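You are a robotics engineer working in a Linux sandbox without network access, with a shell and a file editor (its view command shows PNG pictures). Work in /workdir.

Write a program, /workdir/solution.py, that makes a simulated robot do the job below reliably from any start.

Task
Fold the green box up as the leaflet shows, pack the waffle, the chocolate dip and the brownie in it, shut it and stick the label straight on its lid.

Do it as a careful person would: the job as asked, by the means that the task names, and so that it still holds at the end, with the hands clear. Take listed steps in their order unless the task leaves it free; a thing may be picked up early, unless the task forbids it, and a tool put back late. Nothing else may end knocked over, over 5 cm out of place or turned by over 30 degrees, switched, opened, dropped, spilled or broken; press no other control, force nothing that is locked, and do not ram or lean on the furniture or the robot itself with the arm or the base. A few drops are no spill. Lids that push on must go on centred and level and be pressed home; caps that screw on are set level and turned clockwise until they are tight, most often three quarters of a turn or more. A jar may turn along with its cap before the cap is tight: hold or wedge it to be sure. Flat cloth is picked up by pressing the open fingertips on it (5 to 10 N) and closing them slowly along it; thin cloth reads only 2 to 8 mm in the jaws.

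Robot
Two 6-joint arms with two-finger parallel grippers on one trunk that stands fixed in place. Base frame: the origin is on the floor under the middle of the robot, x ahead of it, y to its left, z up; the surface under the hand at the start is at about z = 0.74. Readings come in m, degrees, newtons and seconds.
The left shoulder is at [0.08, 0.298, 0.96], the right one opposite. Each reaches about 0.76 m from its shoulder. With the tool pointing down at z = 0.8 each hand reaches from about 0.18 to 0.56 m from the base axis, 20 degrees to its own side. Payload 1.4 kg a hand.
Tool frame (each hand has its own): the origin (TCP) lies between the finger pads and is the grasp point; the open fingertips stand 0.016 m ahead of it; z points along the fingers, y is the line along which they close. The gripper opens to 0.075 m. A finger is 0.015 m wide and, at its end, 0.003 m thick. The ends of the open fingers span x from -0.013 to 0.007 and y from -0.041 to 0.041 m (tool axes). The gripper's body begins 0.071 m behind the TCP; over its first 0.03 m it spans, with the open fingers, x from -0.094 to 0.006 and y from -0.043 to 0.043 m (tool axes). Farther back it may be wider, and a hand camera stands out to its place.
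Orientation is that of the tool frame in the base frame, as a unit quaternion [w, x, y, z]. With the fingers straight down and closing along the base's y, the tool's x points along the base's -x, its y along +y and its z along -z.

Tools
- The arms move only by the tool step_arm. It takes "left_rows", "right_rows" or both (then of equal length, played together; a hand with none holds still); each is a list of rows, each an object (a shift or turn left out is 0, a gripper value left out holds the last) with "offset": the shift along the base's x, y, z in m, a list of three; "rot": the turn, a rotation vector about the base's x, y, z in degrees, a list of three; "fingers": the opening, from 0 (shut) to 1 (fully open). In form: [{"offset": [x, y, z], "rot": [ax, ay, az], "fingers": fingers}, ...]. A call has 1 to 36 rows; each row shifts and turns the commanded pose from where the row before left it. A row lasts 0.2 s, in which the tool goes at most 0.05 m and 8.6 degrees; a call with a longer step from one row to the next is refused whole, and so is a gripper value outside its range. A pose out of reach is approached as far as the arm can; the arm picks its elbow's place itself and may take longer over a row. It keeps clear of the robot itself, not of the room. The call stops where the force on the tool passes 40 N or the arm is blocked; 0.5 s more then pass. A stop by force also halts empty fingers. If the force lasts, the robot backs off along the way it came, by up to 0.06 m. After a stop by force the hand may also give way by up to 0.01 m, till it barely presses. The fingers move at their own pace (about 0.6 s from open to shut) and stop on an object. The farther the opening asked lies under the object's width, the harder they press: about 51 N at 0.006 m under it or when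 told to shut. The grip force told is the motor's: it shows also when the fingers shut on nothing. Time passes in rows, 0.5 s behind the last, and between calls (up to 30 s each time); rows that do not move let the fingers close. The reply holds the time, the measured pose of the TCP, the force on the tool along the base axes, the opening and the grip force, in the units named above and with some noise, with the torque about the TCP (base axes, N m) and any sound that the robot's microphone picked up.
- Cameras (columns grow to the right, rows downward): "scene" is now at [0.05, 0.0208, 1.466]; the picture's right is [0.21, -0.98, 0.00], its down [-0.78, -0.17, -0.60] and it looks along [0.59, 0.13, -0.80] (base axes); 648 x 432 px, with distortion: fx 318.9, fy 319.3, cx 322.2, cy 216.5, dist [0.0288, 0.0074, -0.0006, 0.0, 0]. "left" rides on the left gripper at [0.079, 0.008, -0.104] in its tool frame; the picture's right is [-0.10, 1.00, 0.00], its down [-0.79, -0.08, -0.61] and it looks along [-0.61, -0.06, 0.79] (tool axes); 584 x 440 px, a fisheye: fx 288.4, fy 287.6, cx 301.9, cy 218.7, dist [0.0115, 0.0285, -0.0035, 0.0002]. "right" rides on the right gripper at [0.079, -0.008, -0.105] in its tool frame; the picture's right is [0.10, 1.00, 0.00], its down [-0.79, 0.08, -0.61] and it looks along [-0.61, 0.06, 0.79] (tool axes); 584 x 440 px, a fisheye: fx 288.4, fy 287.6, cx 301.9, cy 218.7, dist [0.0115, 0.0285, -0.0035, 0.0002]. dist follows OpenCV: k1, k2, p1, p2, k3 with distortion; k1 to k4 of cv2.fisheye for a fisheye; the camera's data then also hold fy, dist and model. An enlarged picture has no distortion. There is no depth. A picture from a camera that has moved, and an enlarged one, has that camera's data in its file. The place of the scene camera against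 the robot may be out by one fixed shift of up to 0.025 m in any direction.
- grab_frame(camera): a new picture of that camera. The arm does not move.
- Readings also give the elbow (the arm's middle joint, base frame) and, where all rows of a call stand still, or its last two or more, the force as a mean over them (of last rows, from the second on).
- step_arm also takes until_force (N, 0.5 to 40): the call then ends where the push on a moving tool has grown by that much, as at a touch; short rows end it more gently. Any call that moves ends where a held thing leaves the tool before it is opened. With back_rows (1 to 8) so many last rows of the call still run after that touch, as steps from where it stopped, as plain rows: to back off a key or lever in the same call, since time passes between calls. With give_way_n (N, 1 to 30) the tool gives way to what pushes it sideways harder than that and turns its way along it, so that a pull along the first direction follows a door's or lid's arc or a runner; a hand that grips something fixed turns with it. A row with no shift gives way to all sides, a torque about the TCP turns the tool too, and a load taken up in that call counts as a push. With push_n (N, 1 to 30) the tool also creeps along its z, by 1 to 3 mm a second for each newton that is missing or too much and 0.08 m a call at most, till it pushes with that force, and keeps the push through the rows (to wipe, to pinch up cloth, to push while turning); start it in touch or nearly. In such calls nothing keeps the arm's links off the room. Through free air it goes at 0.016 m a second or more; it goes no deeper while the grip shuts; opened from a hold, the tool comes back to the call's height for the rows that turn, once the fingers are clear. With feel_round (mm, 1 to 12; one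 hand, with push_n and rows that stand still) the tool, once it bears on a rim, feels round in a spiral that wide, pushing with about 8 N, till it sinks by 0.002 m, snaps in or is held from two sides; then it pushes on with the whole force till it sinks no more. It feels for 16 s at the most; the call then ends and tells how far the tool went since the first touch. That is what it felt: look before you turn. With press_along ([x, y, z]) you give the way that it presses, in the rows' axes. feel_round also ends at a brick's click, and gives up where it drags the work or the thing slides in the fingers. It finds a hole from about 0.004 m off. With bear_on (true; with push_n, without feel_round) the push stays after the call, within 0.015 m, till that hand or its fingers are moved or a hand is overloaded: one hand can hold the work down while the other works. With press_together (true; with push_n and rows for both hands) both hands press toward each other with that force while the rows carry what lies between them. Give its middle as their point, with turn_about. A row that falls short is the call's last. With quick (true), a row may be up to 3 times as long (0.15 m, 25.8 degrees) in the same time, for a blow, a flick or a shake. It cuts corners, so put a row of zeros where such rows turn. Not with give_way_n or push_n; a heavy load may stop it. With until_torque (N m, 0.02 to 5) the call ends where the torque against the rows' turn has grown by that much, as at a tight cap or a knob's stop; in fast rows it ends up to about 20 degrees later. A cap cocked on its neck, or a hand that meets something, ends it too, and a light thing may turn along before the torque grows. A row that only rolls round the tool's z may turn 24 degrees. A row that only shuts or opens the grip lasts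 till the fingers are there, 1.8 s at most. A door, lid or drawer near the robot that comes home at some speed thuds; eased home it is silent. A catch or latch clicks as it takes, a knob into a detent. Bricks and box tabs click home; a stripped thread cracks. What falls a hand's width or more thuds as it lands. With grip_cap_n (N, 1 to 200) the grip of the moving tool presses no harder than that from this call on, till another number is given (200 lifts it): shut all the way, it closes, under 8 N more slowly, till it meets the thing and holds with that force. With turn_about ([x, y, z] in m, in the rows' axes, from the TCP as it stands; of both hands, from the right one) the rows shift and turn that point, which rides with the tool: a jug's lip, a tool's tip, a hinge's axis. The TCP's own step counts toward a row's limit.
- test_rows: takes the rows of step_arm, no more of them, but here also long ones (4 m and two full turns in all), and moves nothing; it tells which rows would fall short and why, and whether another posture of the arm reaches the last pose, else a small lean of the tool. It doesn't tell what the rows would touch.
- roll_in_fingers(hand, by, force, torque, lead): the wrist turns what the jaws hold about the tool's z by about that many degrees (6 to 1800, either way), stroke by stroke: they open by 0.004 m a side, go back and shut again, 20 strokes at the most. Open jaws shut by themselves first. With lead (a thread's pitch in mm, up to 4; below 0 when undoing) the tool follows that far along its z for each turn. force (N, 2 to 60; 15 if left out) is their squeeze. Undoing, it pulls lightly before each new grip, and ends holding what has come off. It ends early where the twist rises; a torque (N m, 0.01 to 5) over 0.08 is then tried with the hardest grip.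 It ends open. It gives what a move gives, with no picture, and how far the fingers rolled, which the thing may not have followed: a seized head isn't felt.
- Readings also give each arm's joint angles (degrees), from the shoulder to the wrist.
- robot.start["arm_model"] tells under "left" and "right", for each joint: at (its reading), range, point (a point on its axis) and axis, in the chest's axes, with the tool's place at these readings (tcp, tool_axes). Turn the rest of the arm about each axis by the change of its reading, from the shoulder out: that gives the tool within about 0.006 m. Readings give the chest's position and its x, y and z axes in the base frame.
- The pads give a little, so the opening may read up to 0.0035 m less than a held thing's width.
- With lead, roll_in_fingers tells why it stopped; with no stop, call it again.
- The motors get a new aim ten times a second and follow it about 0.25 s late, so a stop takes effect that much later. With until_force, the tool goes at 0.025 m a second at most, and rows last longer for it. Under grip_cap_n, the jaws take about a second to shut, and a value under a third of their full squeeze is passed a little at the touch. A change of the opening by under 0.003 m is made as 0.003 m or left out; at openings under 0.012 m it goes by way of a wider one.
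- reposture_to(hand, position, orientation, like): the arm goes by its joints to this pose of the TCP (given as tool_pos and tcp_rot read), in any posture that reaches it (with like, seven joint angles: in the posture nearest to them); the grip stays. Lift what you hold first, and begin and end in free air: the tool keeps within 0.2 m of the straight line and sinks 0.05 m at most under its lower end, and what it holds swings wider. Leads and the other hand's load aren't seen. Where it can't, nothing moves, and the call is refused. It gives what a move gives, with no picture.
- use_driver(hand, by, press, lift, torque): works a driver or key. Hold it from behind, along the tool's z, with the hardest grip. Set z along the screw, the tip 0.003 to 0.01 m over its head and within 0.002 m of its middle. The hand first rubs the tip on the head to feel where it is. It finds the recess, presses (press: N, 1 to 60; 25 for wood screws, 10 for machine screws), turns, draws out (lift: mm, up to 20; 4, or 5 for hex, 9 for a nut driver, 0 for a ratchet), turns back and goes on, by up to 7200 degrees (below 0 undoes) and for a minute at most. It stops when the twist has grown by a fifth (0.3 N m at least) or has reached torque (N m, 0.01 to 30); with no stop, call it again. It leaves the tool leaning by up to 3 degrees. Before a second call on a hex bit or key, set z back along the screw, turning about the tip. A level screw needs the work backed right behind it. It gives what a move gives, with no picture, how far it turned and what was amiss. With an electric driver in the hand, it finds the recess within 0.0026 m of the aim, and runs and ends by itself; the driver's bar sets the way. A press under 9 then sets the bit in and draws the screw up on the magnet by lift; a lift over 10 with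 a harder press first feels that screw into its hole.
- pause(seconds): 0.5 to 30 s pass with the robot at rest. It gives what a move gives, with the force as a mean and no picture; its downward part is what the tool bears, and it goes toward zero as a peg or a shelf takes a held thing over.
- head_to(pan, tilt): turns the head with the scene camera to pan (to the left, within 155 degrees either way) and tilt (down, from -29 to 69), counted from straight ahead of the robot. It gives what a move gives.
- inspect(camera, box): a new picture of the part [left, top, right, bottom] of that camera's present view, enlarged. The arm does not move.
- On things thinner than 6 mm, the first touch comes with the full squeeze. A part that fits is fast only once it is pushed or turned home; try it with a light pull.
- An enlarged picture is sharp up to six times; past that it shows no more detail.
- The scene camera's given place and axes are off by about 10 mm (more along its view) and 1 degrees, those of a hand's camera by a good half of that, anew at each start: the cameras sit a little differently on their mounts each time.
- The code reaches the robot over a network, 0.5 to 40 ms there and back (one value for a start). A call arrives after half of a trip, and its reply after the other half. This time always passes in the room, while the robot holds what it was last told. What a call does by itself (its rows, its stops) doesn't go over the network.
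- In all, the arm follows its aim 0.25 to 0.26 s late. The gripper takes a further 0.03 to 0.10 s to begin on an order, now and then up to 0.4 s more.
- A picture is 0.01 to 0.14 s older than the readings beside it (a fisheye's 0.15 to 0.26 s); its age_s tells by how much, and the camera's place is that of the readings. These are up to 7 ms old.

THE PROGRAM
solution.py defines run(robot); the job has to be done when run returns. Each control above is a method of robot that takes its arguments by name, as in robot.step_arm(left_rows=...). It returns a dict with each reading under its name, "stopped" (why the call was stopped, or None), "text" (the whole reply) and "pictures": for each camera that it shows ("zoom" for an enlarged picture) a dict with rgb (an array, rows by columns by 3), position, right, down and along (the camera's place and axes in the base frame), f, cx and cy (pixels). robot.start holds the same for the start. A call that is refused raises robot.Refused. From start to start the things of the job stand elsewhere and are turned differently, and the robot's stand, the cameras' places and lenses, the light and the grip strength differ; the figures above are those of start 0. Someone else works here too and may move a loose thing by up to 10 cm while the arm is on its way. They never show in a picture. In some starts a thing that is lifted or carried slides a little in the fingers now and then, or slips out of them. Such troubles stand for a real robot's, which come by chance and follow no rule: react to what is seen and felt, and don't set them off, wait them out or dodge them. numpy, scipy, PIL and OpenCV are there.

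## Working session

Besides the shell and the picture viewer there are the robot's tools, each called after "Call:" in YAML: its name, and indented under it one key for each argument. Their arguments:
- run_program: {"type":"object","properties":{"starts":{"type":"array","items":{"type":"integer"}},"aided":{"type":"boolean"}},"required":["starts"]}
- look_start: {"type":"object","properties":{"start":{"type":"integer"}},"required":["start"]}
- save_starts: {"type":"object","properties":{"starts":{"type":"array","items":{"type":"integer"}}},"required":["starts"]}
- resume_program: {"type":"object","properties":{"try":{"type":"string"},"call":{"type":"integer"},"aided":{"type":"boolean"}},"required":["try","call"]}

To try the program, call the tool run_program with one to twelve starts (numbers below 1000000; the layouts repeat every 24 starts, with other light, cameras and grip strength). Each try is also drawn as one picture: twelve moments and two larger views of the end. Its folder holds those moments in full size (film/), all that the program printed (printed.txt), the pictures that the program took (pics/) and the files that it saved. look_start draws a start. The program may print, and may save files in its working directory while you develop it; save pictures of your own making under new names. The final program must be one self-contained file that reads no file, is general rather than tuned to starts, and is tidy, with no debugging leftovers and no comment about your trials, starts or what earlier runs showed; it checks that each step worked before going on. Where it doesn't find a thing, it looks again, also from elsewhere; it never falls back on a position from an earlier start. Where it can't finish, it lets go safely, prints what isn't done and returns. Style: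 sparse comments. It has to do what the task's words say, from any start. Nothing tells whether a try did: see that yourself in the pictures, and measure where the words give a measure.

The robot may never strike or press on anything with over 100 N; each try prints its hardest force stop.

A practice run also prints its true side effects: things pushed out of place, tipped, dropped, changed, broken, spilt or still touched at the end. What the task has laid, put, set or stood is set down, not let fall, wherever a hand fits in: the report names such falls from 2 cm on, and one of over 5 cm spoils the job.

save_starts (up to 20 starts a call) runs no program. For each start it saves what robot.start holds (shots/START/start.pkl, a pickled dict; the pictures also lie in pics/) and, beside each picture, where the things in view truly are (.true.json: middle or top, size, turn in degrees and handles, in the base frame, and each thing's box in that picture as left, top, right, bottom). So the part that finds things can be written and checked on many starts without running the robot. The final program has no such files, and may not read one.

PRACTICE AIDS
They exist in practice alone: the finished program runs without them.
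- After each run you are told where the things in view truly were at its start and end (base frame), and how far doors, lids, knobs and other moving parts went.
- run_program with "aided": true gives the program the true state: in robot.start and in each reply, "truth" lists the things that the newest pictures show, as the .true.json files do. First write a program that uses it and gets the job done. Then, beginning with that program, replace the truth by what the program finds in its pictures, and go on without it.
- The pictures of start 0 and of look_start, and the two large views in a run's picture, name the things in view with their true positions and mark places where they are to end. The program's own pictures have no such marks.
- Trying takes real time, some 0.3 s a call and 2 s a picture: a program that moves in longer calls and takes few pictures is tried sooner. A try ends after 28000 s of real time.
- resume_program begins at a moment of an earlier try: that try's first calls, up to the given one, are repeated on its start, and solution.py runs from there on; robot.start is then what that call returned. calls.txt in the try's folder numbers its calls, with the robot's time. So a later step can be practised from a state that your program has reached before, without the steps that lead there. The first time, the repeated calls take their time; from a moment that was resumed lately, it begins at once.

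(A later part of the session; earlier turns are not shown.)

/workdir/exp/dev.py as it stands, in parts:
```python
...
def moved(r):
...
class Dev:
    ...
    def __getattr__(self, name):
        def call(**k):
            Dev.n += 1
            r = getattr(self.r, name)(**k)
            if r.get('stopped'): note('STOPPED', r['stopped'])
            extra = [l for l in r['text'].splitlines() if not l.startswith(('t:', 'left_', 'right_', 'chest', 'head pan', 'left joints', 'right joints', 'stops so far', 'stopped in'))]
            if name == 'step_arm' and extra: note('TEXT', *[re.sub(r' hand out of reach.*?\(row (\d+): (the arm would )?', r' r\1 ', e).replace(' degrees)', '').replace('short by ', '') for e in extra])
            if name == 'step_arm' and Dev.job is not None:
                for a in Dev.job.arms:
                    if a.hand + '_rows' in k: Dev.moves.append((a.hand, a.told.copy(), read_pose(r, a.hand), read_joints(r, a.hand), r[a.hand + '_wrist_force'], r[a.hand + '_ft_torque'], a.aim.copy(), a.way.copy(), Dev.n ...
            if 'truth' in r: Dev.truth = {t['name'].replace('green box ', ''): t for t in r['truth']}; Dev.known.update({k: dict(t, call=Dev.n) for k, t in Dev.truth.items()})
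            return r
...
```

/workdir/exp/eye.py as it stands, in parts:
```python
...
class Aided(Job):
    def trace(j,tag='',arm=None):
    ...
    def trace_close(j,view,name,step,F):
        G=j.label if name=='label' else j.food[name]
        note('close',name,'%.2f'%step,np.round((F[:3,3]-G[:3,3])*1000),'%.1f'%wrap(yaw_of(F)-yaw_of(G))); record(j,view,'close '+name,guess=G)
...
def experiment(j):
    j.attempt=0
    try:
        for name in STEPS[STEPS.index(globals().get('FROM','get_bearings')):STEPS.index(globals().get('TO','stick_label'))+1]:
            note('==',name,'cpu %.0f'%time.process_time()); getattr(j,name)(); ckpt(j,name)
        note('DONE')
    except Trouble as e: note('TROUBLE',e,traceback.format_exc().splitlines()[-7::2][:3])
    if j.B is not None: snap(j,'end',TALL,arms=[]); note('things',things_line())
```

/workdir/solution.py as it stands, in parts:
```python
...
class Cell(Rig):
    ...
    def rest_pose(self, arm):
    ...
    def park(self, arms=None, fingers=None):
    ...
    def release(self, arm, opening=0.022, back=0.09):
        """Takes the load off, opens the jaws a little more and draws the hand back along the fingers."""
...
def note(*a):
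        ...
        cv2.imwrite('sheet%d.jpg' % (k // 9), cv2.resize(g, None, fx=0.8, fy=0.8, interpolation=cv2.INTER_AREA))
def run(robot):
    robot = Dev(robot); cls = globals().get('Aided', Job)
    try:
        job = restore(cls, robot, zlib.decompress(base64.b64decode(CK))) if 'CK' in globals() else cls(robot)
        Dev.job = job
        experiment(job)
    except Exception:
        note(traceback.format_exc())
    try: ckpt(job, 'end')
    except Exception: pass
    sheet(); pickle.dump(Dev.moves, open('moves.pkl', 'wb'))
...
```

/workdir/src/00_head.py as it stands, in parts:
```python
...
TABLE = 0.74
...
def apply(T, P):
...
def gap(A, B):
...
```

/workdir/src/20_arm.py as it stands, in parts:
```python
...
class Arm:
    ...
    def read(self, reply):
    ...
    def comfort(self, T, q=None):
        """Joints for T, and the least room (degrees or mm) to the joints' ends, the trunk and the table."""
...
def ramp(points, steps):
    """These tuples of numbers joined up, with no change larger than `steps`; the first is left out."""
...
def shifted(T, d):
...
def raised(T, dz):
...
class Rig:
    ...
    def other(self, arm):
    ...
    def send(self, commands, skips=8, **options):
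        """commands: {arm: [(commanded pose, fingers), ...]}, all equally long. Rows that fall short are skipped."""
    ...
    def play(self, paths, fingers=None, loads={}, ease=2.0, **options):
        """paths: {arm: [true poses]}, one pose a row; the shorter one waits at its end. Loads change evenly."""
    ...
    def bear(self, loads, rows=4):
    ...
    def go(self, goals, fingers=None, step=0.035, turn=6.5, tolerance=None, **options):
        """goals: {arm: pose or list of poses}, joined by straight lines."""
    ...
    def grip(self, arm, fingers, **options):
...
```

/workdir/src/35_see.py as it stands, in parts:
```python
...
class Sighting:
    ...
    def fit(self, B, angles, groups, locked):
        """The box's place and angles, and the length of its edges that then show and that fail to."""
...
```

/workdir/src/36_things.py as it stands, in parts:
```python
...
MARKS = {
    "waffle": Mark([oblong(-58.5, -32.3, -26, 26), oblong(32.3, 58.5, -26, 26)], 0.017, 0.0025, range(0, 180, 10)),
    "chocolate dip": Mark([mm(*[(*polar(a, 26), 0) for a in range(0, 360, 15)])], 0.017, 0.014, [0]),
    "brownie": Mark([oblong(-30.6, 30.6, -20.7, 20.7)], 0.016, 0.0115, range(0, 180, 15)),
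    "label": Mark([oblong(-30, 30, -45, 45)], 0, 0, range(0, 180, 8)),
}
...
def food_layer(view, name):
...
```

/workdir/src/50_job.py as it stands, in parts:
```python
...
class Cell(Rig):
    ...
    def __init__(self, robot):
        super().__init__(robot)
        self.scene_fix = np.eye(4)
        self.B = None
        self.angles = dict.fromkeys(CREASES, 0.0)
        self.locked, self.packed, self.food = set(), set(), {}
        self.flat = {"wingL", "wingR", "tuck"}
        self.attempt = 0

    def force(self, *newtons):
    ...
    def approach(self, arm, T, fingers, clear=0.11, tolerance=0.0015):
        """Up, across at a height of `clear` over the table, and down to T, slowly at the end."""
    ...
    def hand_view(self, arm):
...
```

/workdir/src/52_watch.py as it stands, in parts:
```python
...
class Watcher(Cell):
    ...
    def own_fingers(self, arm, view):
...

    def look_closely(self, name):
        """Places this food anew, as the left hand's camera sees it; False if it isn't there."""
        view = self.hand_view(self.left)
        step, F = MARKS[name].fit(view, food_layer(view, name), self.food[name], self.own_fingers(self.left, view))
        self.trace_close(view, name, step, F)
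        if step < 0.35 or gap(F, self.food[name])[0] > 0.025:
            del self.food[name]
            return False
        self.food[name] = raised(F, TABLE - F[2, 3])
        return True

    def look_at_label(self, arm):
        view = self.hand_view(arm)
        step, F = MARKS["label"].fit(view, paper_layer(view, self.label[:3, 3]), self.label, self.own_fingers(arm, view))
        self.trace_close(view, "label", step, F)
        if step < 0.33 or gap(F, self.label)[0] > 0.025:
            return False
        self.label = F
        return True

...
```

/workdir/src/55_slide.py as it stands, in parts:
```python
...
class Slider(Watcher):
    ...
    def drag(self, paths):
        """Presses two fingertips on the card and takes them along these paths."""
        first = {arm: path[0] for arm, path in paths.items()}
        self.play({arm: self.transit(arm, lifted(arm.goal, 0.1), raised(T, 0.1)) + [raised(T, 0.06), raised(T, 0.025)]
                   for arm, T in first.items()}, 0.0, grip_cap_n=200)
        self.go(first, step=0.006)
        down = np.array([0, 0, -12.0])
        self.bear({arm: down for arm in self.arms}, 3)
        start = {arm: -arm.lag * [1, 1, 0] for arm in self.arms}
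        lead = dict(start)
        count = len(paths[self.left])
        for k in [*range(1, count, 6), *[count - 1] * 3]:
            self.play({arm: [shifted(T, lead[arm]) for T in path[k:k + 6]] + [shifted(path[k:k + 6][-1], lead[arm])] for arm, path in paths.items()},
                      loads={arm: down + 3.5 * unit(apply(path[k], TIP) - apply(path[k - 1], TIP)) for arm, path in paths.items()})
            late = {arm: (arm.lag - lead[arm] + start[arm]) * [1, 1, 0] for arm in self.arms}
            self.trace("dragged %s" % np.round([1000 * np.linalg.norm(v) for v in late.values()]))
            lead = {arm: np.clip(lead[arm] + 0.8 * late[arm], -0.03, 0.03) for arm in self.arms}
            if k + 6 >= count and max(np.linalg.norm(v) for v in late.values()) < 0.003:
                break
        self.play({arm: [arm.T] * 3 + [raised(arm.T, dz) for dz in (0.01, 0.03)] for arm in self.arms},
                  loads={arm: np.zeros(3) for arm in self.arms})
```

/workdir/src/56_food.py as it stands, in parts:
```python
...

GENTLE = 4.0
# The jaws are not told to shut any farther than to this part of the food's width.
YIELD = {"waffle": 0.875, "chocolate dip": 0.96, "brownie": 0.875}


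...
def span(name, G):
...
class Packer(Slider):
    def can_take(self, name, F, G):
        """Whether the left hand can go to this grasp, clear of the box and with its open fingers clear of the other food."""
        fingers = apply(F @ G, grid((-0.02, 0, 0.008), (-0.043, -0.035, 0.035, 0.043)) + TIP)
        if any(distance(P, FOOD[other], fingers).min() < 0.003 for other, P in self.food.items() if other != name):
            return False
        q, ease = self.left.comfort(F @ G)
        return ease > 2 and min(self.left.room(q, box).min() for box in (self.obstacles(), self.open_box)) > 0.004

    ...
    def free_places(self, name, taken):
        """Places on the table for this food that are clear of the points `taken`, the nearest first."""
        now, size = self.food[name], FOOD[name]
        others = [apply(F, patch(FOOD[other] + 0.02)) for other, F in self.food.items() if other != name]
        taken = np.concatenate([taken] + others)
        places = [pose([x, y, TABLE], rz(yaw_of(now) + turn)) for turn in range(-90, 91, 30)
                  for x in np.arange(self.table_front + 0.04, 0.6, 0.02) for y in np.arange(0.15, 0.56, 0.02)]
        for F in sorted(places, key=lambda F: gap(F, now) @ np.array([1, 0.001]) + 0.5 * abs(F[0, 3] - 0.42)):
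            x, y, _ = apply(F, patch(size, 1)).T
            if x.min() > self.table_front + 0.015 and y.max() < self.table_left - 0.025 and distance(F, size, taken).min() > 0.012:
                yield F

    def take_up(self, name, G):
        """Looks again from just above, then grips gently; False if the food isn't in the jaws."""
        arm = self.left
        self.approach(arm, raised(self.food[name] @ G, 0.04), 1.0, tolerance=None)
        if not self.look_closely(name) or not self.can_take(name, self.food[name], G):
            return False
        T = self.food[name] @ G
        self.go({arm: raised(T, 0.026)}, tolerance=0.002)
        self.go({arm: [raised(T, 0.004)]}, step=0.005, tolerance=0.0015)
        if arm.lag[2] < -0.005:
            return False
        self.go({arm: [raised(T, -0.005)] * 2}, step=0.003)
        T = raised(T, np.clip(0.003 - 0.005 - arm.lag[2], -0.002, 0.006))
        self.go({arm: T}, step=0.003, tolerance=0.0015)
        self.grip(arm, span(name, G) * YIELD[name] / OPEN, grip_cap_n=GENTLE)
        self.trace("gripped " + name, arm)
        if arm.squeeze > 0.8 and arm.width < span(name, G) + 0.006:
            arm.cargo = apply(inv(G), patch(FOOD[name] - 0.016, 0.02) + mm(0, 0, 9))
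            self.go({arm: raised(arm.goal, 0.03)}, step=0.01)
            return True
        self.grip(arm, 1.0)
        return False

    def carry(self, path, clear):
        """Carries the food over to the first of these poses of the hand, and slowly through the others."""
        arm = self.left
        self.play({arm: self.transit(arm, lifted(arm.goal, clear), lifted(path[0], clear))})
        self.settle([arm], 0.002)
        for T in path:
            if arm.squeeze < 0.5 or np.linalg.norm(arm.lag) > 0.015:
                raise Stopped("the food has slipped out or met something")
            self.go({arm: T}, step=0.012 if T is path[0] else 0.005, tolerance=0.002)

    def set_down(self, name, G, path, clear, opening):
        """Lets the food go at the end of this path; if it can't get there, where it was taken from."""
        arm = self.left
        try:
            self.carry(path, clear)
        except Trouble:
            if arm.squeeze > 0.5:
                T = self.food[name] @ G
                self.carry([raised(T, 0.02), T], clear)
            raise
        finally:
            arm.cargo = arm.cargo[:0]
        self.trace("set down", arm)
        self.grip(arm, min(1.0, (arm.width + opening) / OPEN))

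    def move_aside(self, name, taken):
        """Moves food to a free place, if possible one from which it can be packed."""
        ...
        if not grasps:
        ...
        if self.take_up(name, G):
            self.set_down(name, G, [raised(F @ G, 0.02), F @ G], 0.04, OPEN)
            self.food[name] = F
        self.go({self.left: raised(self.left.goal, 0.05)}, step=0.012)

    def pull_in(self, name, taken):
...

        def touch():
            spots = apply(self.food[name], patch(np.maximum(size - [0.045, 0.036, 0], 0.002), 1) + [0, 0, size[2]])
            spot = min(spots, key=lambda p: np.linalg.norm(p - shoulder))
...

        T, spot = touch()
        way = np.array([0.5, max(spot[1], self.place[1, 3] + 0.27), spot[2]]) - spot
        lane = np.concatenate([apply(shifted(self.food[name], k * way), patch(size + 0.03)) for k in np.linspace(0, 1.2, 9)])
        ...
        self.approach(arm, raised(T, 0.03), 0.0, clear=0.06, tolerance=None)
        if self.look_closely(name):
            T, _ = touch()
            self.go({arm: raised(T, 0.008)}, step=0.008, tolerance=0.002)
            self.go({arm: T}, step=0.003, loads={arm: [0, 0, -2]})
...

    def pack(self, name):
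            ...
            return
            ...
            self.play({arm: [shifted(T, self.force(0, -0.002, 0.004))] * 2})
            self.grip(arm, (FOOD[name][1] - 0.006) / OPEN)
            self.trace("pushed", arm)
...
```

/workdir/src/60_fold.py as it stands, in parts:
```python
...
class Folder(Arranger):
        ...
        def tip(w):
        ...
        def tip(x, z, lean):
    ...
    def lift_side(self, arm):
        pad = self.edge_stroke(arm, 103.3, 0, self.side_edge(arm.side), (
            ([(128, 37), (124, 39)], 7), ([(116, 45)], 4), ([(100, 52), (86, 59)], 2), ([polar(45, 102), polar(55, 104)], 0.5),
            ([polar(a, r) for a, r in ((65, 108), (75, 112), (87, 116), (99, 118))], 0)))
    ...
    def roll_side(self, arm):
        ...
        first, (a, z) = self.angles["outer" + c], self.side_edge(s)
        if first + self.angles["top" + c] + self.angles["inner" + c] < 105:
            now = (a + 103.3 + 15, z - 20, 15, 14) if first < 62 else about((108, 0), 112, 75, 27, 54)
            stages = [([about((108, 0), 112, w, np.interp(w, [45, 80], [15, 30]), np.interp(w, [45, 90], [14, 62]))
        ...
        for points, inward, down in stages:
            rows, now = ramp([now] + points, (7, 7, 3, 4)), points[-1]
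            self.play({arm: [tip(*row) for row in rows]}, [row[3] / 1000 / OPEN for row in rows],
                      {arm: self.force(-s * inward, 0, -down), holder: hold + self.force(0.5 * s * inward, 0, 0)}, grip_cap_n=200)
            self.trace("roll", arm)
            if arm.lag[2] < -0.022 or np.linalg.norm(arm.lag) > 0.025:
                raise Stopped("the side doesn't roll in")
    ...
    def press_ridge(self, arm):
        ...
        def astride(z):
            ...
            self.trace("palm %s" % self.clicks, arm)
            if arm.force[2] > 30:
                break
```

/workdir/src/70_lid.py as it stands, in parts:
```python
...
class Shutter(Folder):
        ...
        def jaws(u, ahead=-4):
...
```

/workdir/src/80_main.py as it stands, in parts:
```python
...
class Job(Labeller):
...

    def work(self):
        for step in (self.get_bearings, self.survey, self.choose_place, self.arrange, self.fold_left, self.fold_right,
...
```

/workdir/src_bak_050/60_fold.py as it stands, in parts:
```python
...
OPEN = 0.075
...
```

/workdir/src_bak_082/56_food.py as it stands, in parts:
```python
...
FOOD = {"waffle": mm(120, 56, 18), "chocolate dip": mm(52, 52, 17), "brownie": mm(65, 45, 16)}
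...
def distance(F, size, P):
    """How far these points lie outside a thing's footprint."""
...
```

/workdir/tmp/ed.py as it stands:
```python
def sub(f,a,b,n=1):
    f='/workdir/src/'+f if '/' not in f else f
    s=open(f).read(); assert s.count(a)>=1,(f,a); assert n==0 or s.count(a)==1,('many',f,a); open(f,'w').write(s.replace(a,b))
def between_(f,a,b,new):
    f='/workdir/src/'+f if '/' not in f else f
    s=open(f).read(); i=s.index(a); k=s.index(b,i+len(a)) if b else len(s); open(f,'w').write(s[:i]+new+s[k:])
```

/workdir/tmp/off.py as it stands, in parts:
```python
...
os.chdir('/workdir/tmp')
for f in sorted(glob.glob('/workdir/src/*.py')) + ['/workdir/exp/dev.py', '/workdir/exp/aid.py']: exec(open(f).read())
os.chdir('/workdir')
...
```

```bash
cd /workdir; python3 - <<'E'
exec(open('/workdir/tmp/ed.py').read())
f='src/52_watch.py'
between_(f,'    def look_closely(self, name):','    def look_at_label','''    def as_reached(self, name, F):
        """Where the left arm finds food that the scene camera sees at F; far out, the two may differ by centimetres."""
        place, miss = self.misses.get(name, (0, 0))
        return shifted(F, miss * (np.linalg.norm(F[:3, 3] - place) < 0.008))

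    def look_closely(self, name):
        """Where the left hand's camera sees this food; None unless that is about where it was expected."""
        view, seen = self.hand_view(self.left), self.food[name]
        expected = self.as_reached(name, seen)
        step, F = MARKS[name].fit(view, food_layer(view, name), expected, self.own_fingers(self.left, view))
        self.trace_close(view, name, step, F)
        F = raised(F, TABLE - F[2, 3])
        if step < 0.35 or gap(F, seen)[0] > 0.04:
            del self.food[name]
            return None
        self.misses[name] = seen[:3, 3], F[:3, 3] - seen[:3, 3]
        return F if gap(F, expected)[0] < 0.016 else None

''')
sub('src/50_job.py','self.locked, self.packed, self.food = set(), set(), {}','self.locked, self.packed, self.food, self.misses = set(), set(), {}, {}')
f='src/56_food.py'
sub(f,'''GENTLE = 4.0
# The jaws are not told to shut any farther than to this part of the food's width.
YIELD = {"waffle": 0.875, "chocolate dip": 0.96, "brownie": 0.875}
''','''GENTLE = 4.0
''')
sub(f,'q, ease = self.left.comfort(F @ G)','q, ease = self.left.comfort(self.as_reached(name, F) @ G)')
between_(f,'    def take_up(self, name, G):','        self.go({arm: raised(T, 0.026)}','''    def close_on(self, name, G):
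        """Grips food lightly. On soft food the jaws narrow in small steps, since quick ones would dent it."""
        arm = self.left
        if name == "chocolate dip":
            return self.grip(arm, 0.0, grip_cap_n=GENTLE)
        steps = [(arm.told, min(1.0, (span(name, G) + 0.0032 * k) / OPEN)) for k in range(3, -4, -1)]
        self.send({arm: steps[:5]}, grip_cap_n=200)
        for step, enough in zip(steps[5:], (2.5, 1.3)):
            if arm.squeeze < enough:
                self.send({arm: [step] * 2})

    def take_up(self, name, G):
        """Looks again from just above, then grips; False if the food isn't in the jaws."""
        arm = self.left
        self.approach(arm, raised(self.as_reached(name, self.food[name]) @ G, 0.04), 1.0, tolerance=None)
        F = self.look_closely(name)
        if F is None or arm.comfort(F @ G)[1] < -4:
            return False
        T = F @ G
''')
sub(f,'self.grip(arm, span(name, G) * YIELD[name] / OPEN, grip_cap_n=GENTLE)','self.close_on(name, G)')
sub(f,'if arm.squeeze > 0.8 and arm.width < span(name, G) + 0.006:','if self.has_food() and arm.width < span(name, G) + 0.006:')
sub(f,'    def close_on(','''    def has_food(self):
        return self.left.squeeze > 0.6 and self.left.width > 0.025

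    def close_on(''')
sub(f,'if arm.squeeze < 0.5 or np','if not self.has_food() or np')
sub(f,'''            if arm.squeeze > 0.5:
                T = self.food[name] @ G''','''            if self.has_food():
                T = self.as_reached(name, self.food[name]) @ G''')
sub(f,'''            self.set_down(name, G, [raised(F @ G, 0.02), F @ G], 0.04, OPEN)
''','''            T = shifted(F @ G, self.misses[name][1] * max(0, 1 - gap(F, self.food[name])[0] / 0.2))
            self.set_down(name, G, [raised(T, 0.02), T], 0.04, OPEN)
''')
sub(f,'''        def touch():
            spots = apply(self.food[name], patch''','''        def touch(F):
            spots = apply(F, patch''')
sub(f,'T, spot = touch()\n','T, spot = touch(self.as_reached(name, self.food[name]))\n')
sub(f,'''        if self.look_closely(name):
            T, _ = touch()
''','''        F = self.look_closely(name)
        if F is not None:
            T, _ = touch(F)
''')
sub(f,'self.grip(arm, (FOOD[name][1] - 0.006) / OPEN)','self.grip(arm, (FOOD[name][1] - 0.006) / OPEN, grip_cap_n=GENTLE)')
sub(f,'distance(F, size, taken).min() > 0.012','distance(F, size, taken).min() > 0.016')
f='src/60_fold.py'
sub(f,'([(128, 37), (124, 39)], 7), ([(116, 45)], 4),','([(126, 41), (116, 46)], 4 + self.attempt % 3),')
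sub(f,'''        if first + self.angles["top" + c] + self.angles["inner" + c] < 105:
''','''        fresh = first + self.angles["top" + c] + self.angles["inner" + c] < 105
        if fresh:
''')
sub(f,'''            rows, now = ramp([now] + points, (7, 7, 3, 4)), points[-1]
            self.play({arm: [tip(*row) for row in rows]}, [row[3] / 1000 / OPEN for row in rows],
                      {arm: self.force(-s * inward, 0, -down), holder: hold + self.force(0.5 * s * inward, 0, 0)}, grip_cap_n=200)
''','''            rows, now = ramp([now] + points, (7, 7, 3, 4)), points[-1]
            push = self.force(-s * inward, 0, -down) * (1 if fresh else 0.4)
            self.play({arm: [tip(*row) for row in rows]}, [row[3] / 1000 / OPEN for row in rows],
                      {arm: push, holder: hold - push * [0.5, 0.5, 0]}, grip_cap_n=200)
''')
sub(f,'''            if arm.force[2] > 30:
                break
''','''            if arm.force[2] > 30:
                break
        load = arm.load
        for _ in range(3):
            if self.clicks >= 2:
                break
            # The tabs stand beside their slots: squeeze them over, and let go of them under the palm's push.
            self.go({arm: [astride(19)] * 2}, step=0.003, loads={arm: np.zeros(3)})
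            self.grip(arm, 0.0, grip_cap_n=45)
            self.trace("again", arm)
            self.go({arm: [astride(10)] * 3}, step=0.003, loads={arm: 0.7 * load})
            self.grip(arm, (arm.width + 0.0035) / OPEN)
            self.bear({arm: load}, 3)
            self.trace("palm %s" % self.clicks, arm)
''')
f='src/55_slide.py'
sub(f,'''            if k + 6 >= count and max(np.linalg.norm(v) for v in late.values()) < 0.003:
                break''','''            worst = max(np.linalg.norm(v) for v in late.values())
            if worst > 0.042 or k + 6 >= count and worst < 0.003:
                break''')
sub('exp/dev.py',"r[a.hand + '_grip_width'], moved(r)))","r[a.hand + '_grip_width'], moved(r) + ' oF%.0f' % np.linalg.norm(r[Dev.job.other(a).hand + '_wrist_force'])))")
E
tail -5 src/60_fold.py; for s in 64 71; do sed -n '/== shut_lid/,$p' runs/085_start$s/log.txt | grep -E "look|laid|things|end|plan|trying|top|off " | sed -E 's/(F|fe.|be.|o.|t[LR]|i.)=[-0-9\/!]* //g' | cut -c1-170; done; cat src/75_label.py
```

```text
            self.trace("again", arm)
            self.go({arm: [astride(10)] * 3}, step=0.003, loads={arm: 0.7 * load})
            self.grip(arm, (arm.width + 0.0035) / OPEN)
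            self.bear({arm: load}, 3)
            self.trace("palm %s" % self.clicks, arm)
[762] look lid tuck [445, 20] -91  ltuck=130 wL=89 wR=92  443/53 
[769] look lid tuck [445, 20] -91  ltuck=130 wL=89 wR=92  480/51 
[771] look  [445, 20] -91  ltuck=130 wL=89 wR=92  488/42 
[772] label plan right (60, -15, -1) (35, -15, -1) 8
[792] laid b[425, 49, 751],89,t0 l[448, -5, 825],-91,t16 r tip [ 17.7 -29.6  87.4] err [ 0.2 -0.3 -0.6] F [0. 0. 1.] g53.0 w0
[797] off b[425, 49, 751],89,t0 l[443, -5, 812],-90,t6 r tip [ 19.2 -61.5  88.2] err [ 1.7  0.5 -5.8] F [-4.  1. -2.] g0.1 w10
[802] look  [445, 20] -91  ltuck=130 wL=89 wR=92  475/58 
[803] top 0.93 b[425, 49, 751],89,t0 l[443, -5, 809],-90,t2
[825] end  
[825] things b[425, 49, 751],89,t0 l[443, -5, 809],-90,t2
[825] CKPT end call 825
[805] look lid tuck [448, 20] -89  ltuck=113 wL=92 wR=97  461/77 
[813] look lid tuck [448, 20] -89  ltuck=113 wL=92 wR=97  463/75 
[815] look  [448, 20] -89  ltuck=113 wL=92 wR=97  468/75 
[816] label plan right (40, 45, 1) (42, 45, 1) 6
[837] laid b[434, 60, 751],-89,t0 l[463, 2, 823],-90,t8 r tip [ 28.2 -29.6  86.8] err [ 0.7 -1.4 -1.2] F [-2.  3. -3.] g29.3 w0
[842] off b[434, 60, 751],-89,t0 l[459, 1, 811],-91,t4 r tip [ 29.6 -66.3  88.9] err [ 2.1 -4.3 -5.1] F [-1.  2. -3.] g0.1 w10
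[847] look  [446, 22] -89  ltuck=113 wL=92 wR=96  472/71 
[848] top 0.93 b[434, 60, 751],-89,t0 l[459, 1, 809],-91,t2
[870] end  
[870] things b[434, 60, 751],-89,t0 l[459, 1, 809],-91,t2
[870] CKPT end call 870
# ---------------------------------------------------------------- the label

STICK_AT = pose([0.02, 0, LID_TOP])
FINGER_BACKS = np.array([(x, s * (3 + b / 4), 16 - b) for s in (-1, 1) for b in range(0, 88, 6) for x in (7, -1 - 0.9 * b)]
                        + [(x, s * 43, z) for s in (-1, 1) for x in range(-94, 7, 20) for z in (-71, -101)]) / 1000
# The robot keeps its arms farther apart than their shapes ask for, except at the fingertips.
HULL_BERTH = np.r_[np.where(HULL[:, 2] > -0.03, -0.012, 0.014), [0.014] * 6]


def nip(style, v, z):
    """Jaws across the label's faces: tilted about its width by one angle, and turned in that plane by the other."""
    tilt, turn, side = style
    along = rx(-tilt) @ rz(turn) @ [0, 1, 0]
    return tool(mm(turn / 6, v, z), along, side * np.cross(rx(-tilt)[:, 2], along))


def laying_height(style):
    """How near the lid the fingertips can come before another part of the hand meets the box, in mm."""
    P = apply(STICK_AT @ nip(style, -26, 0), FINGER_BACKS)
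    over = (np.abs(P[:, 0]) < 0.11) & (np.abs(P[:, 1]) < 0.068)
    return max(20, 1000 * (LID_TOP - P[over, 2].min()) + 4)


def fits_feeder(style):
    """Whether the open jaws come to the label with one finger over it and one under it, clear of the feeder."""
    for back in (0, 10, 20, 30):
        T = nip(style, -33, 2) @ pose(mm(0, 0, -back))
        for s in (-1, 1):
            P = apply(T, (FINGER + [0, 0.021, 0]) * [1, s, 1])
            if (((distance(np.eye(4), LABEL + 0.004, P) < 0) & (np.sign(s * T[2, 1]) * P[:, 2] < 0.003)).any()
                    or ((distance(inv(LABEL_ON_FEEDER), FEEDER + 0.008, P) < 0) & (P[:, 2] < 0.005)).any()):
                return False
    return True


class Labeller(Shutter):
    def label_plans(self, B):
        """An arm, its pinch at the feeder, the like pinch on a box at B, and the other hand's poses; the best first."""
        box, pinnings = cKDTree(box_points(B, SHUT)), {arm: self.pinnings(self.other(arm), B) for arm in self.arms}

        def taking(arm, style):
            T = self.label @ nip(style, -33, 2)
            least = 12 if fits_feeder(style) else -1000
            for T in (T, T @ pose(mm(0, 0, -30)), self.label @ nip(style, -10, 75)):
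                if least > -4:
                    q, ease = arm.comfort(T)
                    least = min(least, ease, 1000 * arm.room(q, box).min() - 14)
            return least - 0.4 * abs(style[0] - 35) if least > -4 else -1000

        def laying(arm, style):
            low, least, joints = laying_height(style), 12, []
            for place in ((-12, 70), (-26, low), (-62, low + 6)):
                q, ease = arm.comfort(B @ STICK_AT @ nip(style, *place))
                least, joints = min(least, ease), joints + [q]
                if least < -4:
                    return -1000, []
            spare, pins = self.pinning(arm, joints[1:], pinnings[arm])
            return least + min(spare, 5) - 0.6 * low - 0.7 * abs(style[0] - 38), pins

        plans = []
        for arm, turn, side in product(self.arms, range(-75, 76, 15), (1, -1)):
            ease, take = max((taking(arm, style), style) for tilt in (20, 30, 40, 50, 60) for style in [(tilt, turn, side)])
            if ease > -500:
                rating, pins, lay = max(((*laying(arm, style), style) for tilt in (35, 42, 50, 60) for style in [(tilt, turn, side)]),
                                        key=lambda r: r[0])
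                plans.append((rating + ease, arm, take, lay, pins))
        return [plan for rating, *plan in sorted(plans, key=lambda plan: -plan[0]) if rating > -500]

    def peel_label(self, arm, style):
        ready = nip(style, -33, 2) @ pose(mm(0, 0, -30))
        up = np.clip(0.09 - (ready @ arm.mount)[2, 3], 0.01, 0.11)
        self.approach(arm, raised(self.label @ ready, up), 0.56, clear=0.12, tolerance=None)
        if not self.look_at_label(arm) and self.attempt % 2 == 0:
            raise Trouble("the label is not where it was seen")
        self.go({arm: self.label @ ready}, step=0.012, tolerance=0.003)
        self.go({arm: self.label @ nip(style, -33, 2)}, step=0.006, tolerance=0.001)
        if np.linalg.norm(arm.lag) > 0.006:
            raise Stopped("the jaws don't get to the label")
        self.grip(arm, 0.0, grip_cap_n=20)
        self.go({arm: [self.label @ nip(style, v, z) for v, z in ((-31, 12), (-26, 25), (-18, 45), (-10, 75))]}, step=0.006)
        if self.look_at_label(arm):
            raise Trouble("the label has stayed on the feeder")

    def pinnings(self, arm, B):
        """Poses in which this arm's fingertips can press on the label's far half, with its hull there and just above."""
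        poses = [B @ STICK_AT @ tool(mm(arm.side * 6, 29, 0), (-arm.side * out, ahead, -1), camera) for out in (0.3, 0.6, 0.9, 1.3)
                 for ahead in (-0.6, -0.3, 0, 0.3) for camera in ((0, -1, 0), (arm.side, -1, 0), (arm.side, 0, 0), (-arm.side, -1, 0))]
        return [(T, [arm.hull(q), arm.hull(arm.solve(raised(T, 0.04), q)[0])]) for T in poses for q, ease in [arm.comfort(T)] if ease > 4]

    def pinning(self, arm, joints, choices):
        """The pinnings that stay farthest from the arm that lays the label, and the best one's room to spare (mm)."""
        hulls = [arm.hull(q) for q in joints]

        def spare(others):
            return 1000 * min((np.linalg.norm(a[:, None] - b, axis=-1) - (ra + HULL_BERTH)[:, None] - rb - HULL_BERTH).min()
                              for a, ra in hulls for b, rb in others)

        rated = sorted(((spare(others), T) for T, others in choices), key=lambda c: 10 * c[1][2, 2] - min(c[0], 15))
        return rated[0][0] if rated else -1000, [T for _, T in rated[:6:3]]

    def lay_label(self, arm, style, pins):
        """Touches the far end down and unrolls the label; the other hand pins it while the fingers are drawn off its glue."""
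        low, F, other = laying_height(style), self.B @ STICK_AT, self.other(arm)
        free = 0.078 * np.array(polar(style[0] + 5, 1000))

        def tip(z):
            return F @ nip(style, np.interp(z, [10, free[1] - 10, free[1]], [-33, 38 - free[0], 45 - free[0]]), z)

        self.approach(arm, tip(free[1] + 12), None, clear=0.12, tolerance=0.001)
        self.trace("over", arm)
        self.go({arm: [tip(z) for z in np.linspace(free[1], low, 6)]}, step=0.004, tolerance=0.001)
        self.trace("laid", arm)
        for T in pins:
            if self.trying(self.press_on, other, T):
                break
        self.trace("pinned", other)
        self.play({arm: [raised(tip(low), 0.003)] * 3}, 0.13, grip_cap_n=200)
        self.go({arm: F @ nip(style, -62, low + 6)}, step=0.004)
        self.trace("off", arm)
        self.let_go(other, 0.025)
        self.go({other: shifted(other.goal, self.force(other.side * 0.08, 0, 0.02))})

    def press_on(self, arm, T):
        self.approach(arm, raised(T, 0.004), 0.0, clear=LID_TOP + 0.03, tolerance=None)
        self.go({arm: T}, step=0.004, loads={arm: [0, 0, -3]})
        self.bear({arm: [0, 0, -7]}, 3)
        if np.linalg.norm(arm.lag) > 0.015:
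            raise Stopped("the fingertips don't get to the label")

    def rub_label(self, arm):
        for u, v in ((0, 30), (0, 0), (-15, -33), (15, -33)):
            self.press_on(arm, self.label @ tool(mm(u, v, 0), (-0.3, 0.15, -1), (0, -1, 0)))
            self.let_go(arm, 0.025)
```

```bash
cd /workdir; cat build.sh; cat src/00_head.py | head -30; cat > src/90_run.py <<'E'
def run(robot):
    job = Job(robot)
    job.work()
E
python3 - <<'E'
exec(open('/workdir/tmp/ed.py').read())
between_('src/80_main.py','    def work(self):',None,'') if False else None
s=open('src/80_main.py').read()
i=s.index('    def work(self):')
s=s[:i]+'''    def give_up(self):
        """Lets go of everything and takes both hands out of the way."""
        for arm in self.arms:
            with suppress(Trouble, self.robot.Refused):
                if gap(arm.goal, self.rest_pose(arm))[0] > 0.03:
                    self.release(arm, 0.02, 0.06)
                    self.park([arm])

    def work(self):
        tasks = {"fold the box": (self.get_bearings, self.survey, self.choose_place, self.arrange, self.fold_left, self.fold_right, self.lock_sides),
                 "pack the food": (self.turn_for_packing, self.pack_food),
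                 "shut the box": (self.fold_wings, self.shut_lid),
                 "stick the label on": (self.stick_label,)}
        for k, steps in enumerate(tasks.values()):
            try:
                for step in steps:
                    step()
            except (Trouble, self.robot.Refused) as trouble:
                self.give_up()
                print("Not done: %s (%s)." % (", ".join(list(tasks)[k:]), trouble))
                return
        print("The box is packed, shut and labelled.")
'''
open('src/80_main.py','w').write(s)
open('src/90_run.py','w').write('''def run(robot):
    Job(robot).work()
''')
sub('exp/eye.py',"    except Trouble as e: note('TROUBLE',e,traceback.format_exc().splitlines()[-7::2][:3])","    except Trouble as e: note('TROUBLE',e,re.findall(r', in (\\w+)',traceback.format_exc())); j.give_up()")
sub('exp/eye.py',"G=j.label if name=='label' else j.food[name]","G=j.label if name=='label' else j.as_reached(name,j.food[name])")
E
./build.sh exp/eye.py; python3 -c "
import ast;ast.parse(open('/workdir/solution.py').read())"; python3 -m pyflakes solution.py 2>/dev/null | head
```

```text
#!/bin/bash
# ./build.sh exp/x.py [checkpoint.pkl]
cd /workdir; (for f in src/*.py exp/dev.py $1; do cat $f; echo; echo; done
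if [ -n "$2" ]; then python3 -c "
import base64,zlib,pickle,sys
b=open('$2','rb').read(); print('CK=%r'%base64.b64encode(zlib.compress(b)).decode()); print('resume at call',pickle.loads(b)[0],file=sys.stderr)"; fi) > solution.py; python3 -m py_compile solution.py && echo built
import re
from contextlib import suppress
from itertools import chain, islice, product

import numpy as np
import cv2
from scipy.ndimage import map_coordinates
from scipy.optimize import least_squares, minimize
from scipy.spatial import cKDTree
from scipy.spatial.transform import Rotation

HANDS = ("left", "right")
TABLE = 0.74


# ---------------------------------------------------------------- geometry

def unit(v):
    v = np.asarray(v, float)
    return v / (np.linalg.norm(v) + 1e-12)


def expm(w):
    return cv2.Rodrigues(np.asarray(w, float))[0]


def logm(R):
    return Rotation.from_matrix(R).as_rotvec()


built
```

```bash
cd /workdir; cat > tmp/chk.py <<'E'
import ast,builtins,sys,symtable,re
src=open(sys.argv[1] if len(sys.argv)>1 else '/workdir/solution.py').read(); top=symtable.symtable(src,'s','exec')
G={s.get_name() for s in top.get_symbols() if s.is_assigned() or s.is_imported() or s.is_namespace()}|set(dir(builtins)); used=set()
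def walk(t):
    for s in t.get_symbols():
        if s.is_referenced() and (s.is_global() or t is top):
            used.add(s.get_name())
            if s.get_name() not in G: print('undefined',s.get_name(),'in',t.get_name())
    for c in t.get_children(): walk(c)
walk(top)
T=ast.parse(src); defs={n.name for n in ast.walk(T) if isinstance(n,ast.FunctionDef)}|{n.attr for n in ast.walk(T) if isinstance(n,ast.Attribute) and isinstance(n.ctx,ast.Store)}|{t.id for c in ast.walk(T) if isinstance(c,ast.ClassDef) for n in c.body if isinstance(n,ast.Assign) for t in n.targets}
loads={n.attr for n in ast.walk(T) if isinstance(n,ast.Attribute) and isinstance(n.ctx,ast.Load)}
for n in ast.walk(T):
    if isinstance(n,ast.Attribute) and isinstance(n.value,ast.Name) and n.value.id in ('self','arm') and n.attr not in defs: print('no attr',n.attr,n.lineno)
if len(sys.argv)>2: print('unused',sorted(G-set(dir(builtins))-used),sorted(defs-loads-used-G))
E
python3 tmp/chk.py
```

```text
undefined CK in run
```

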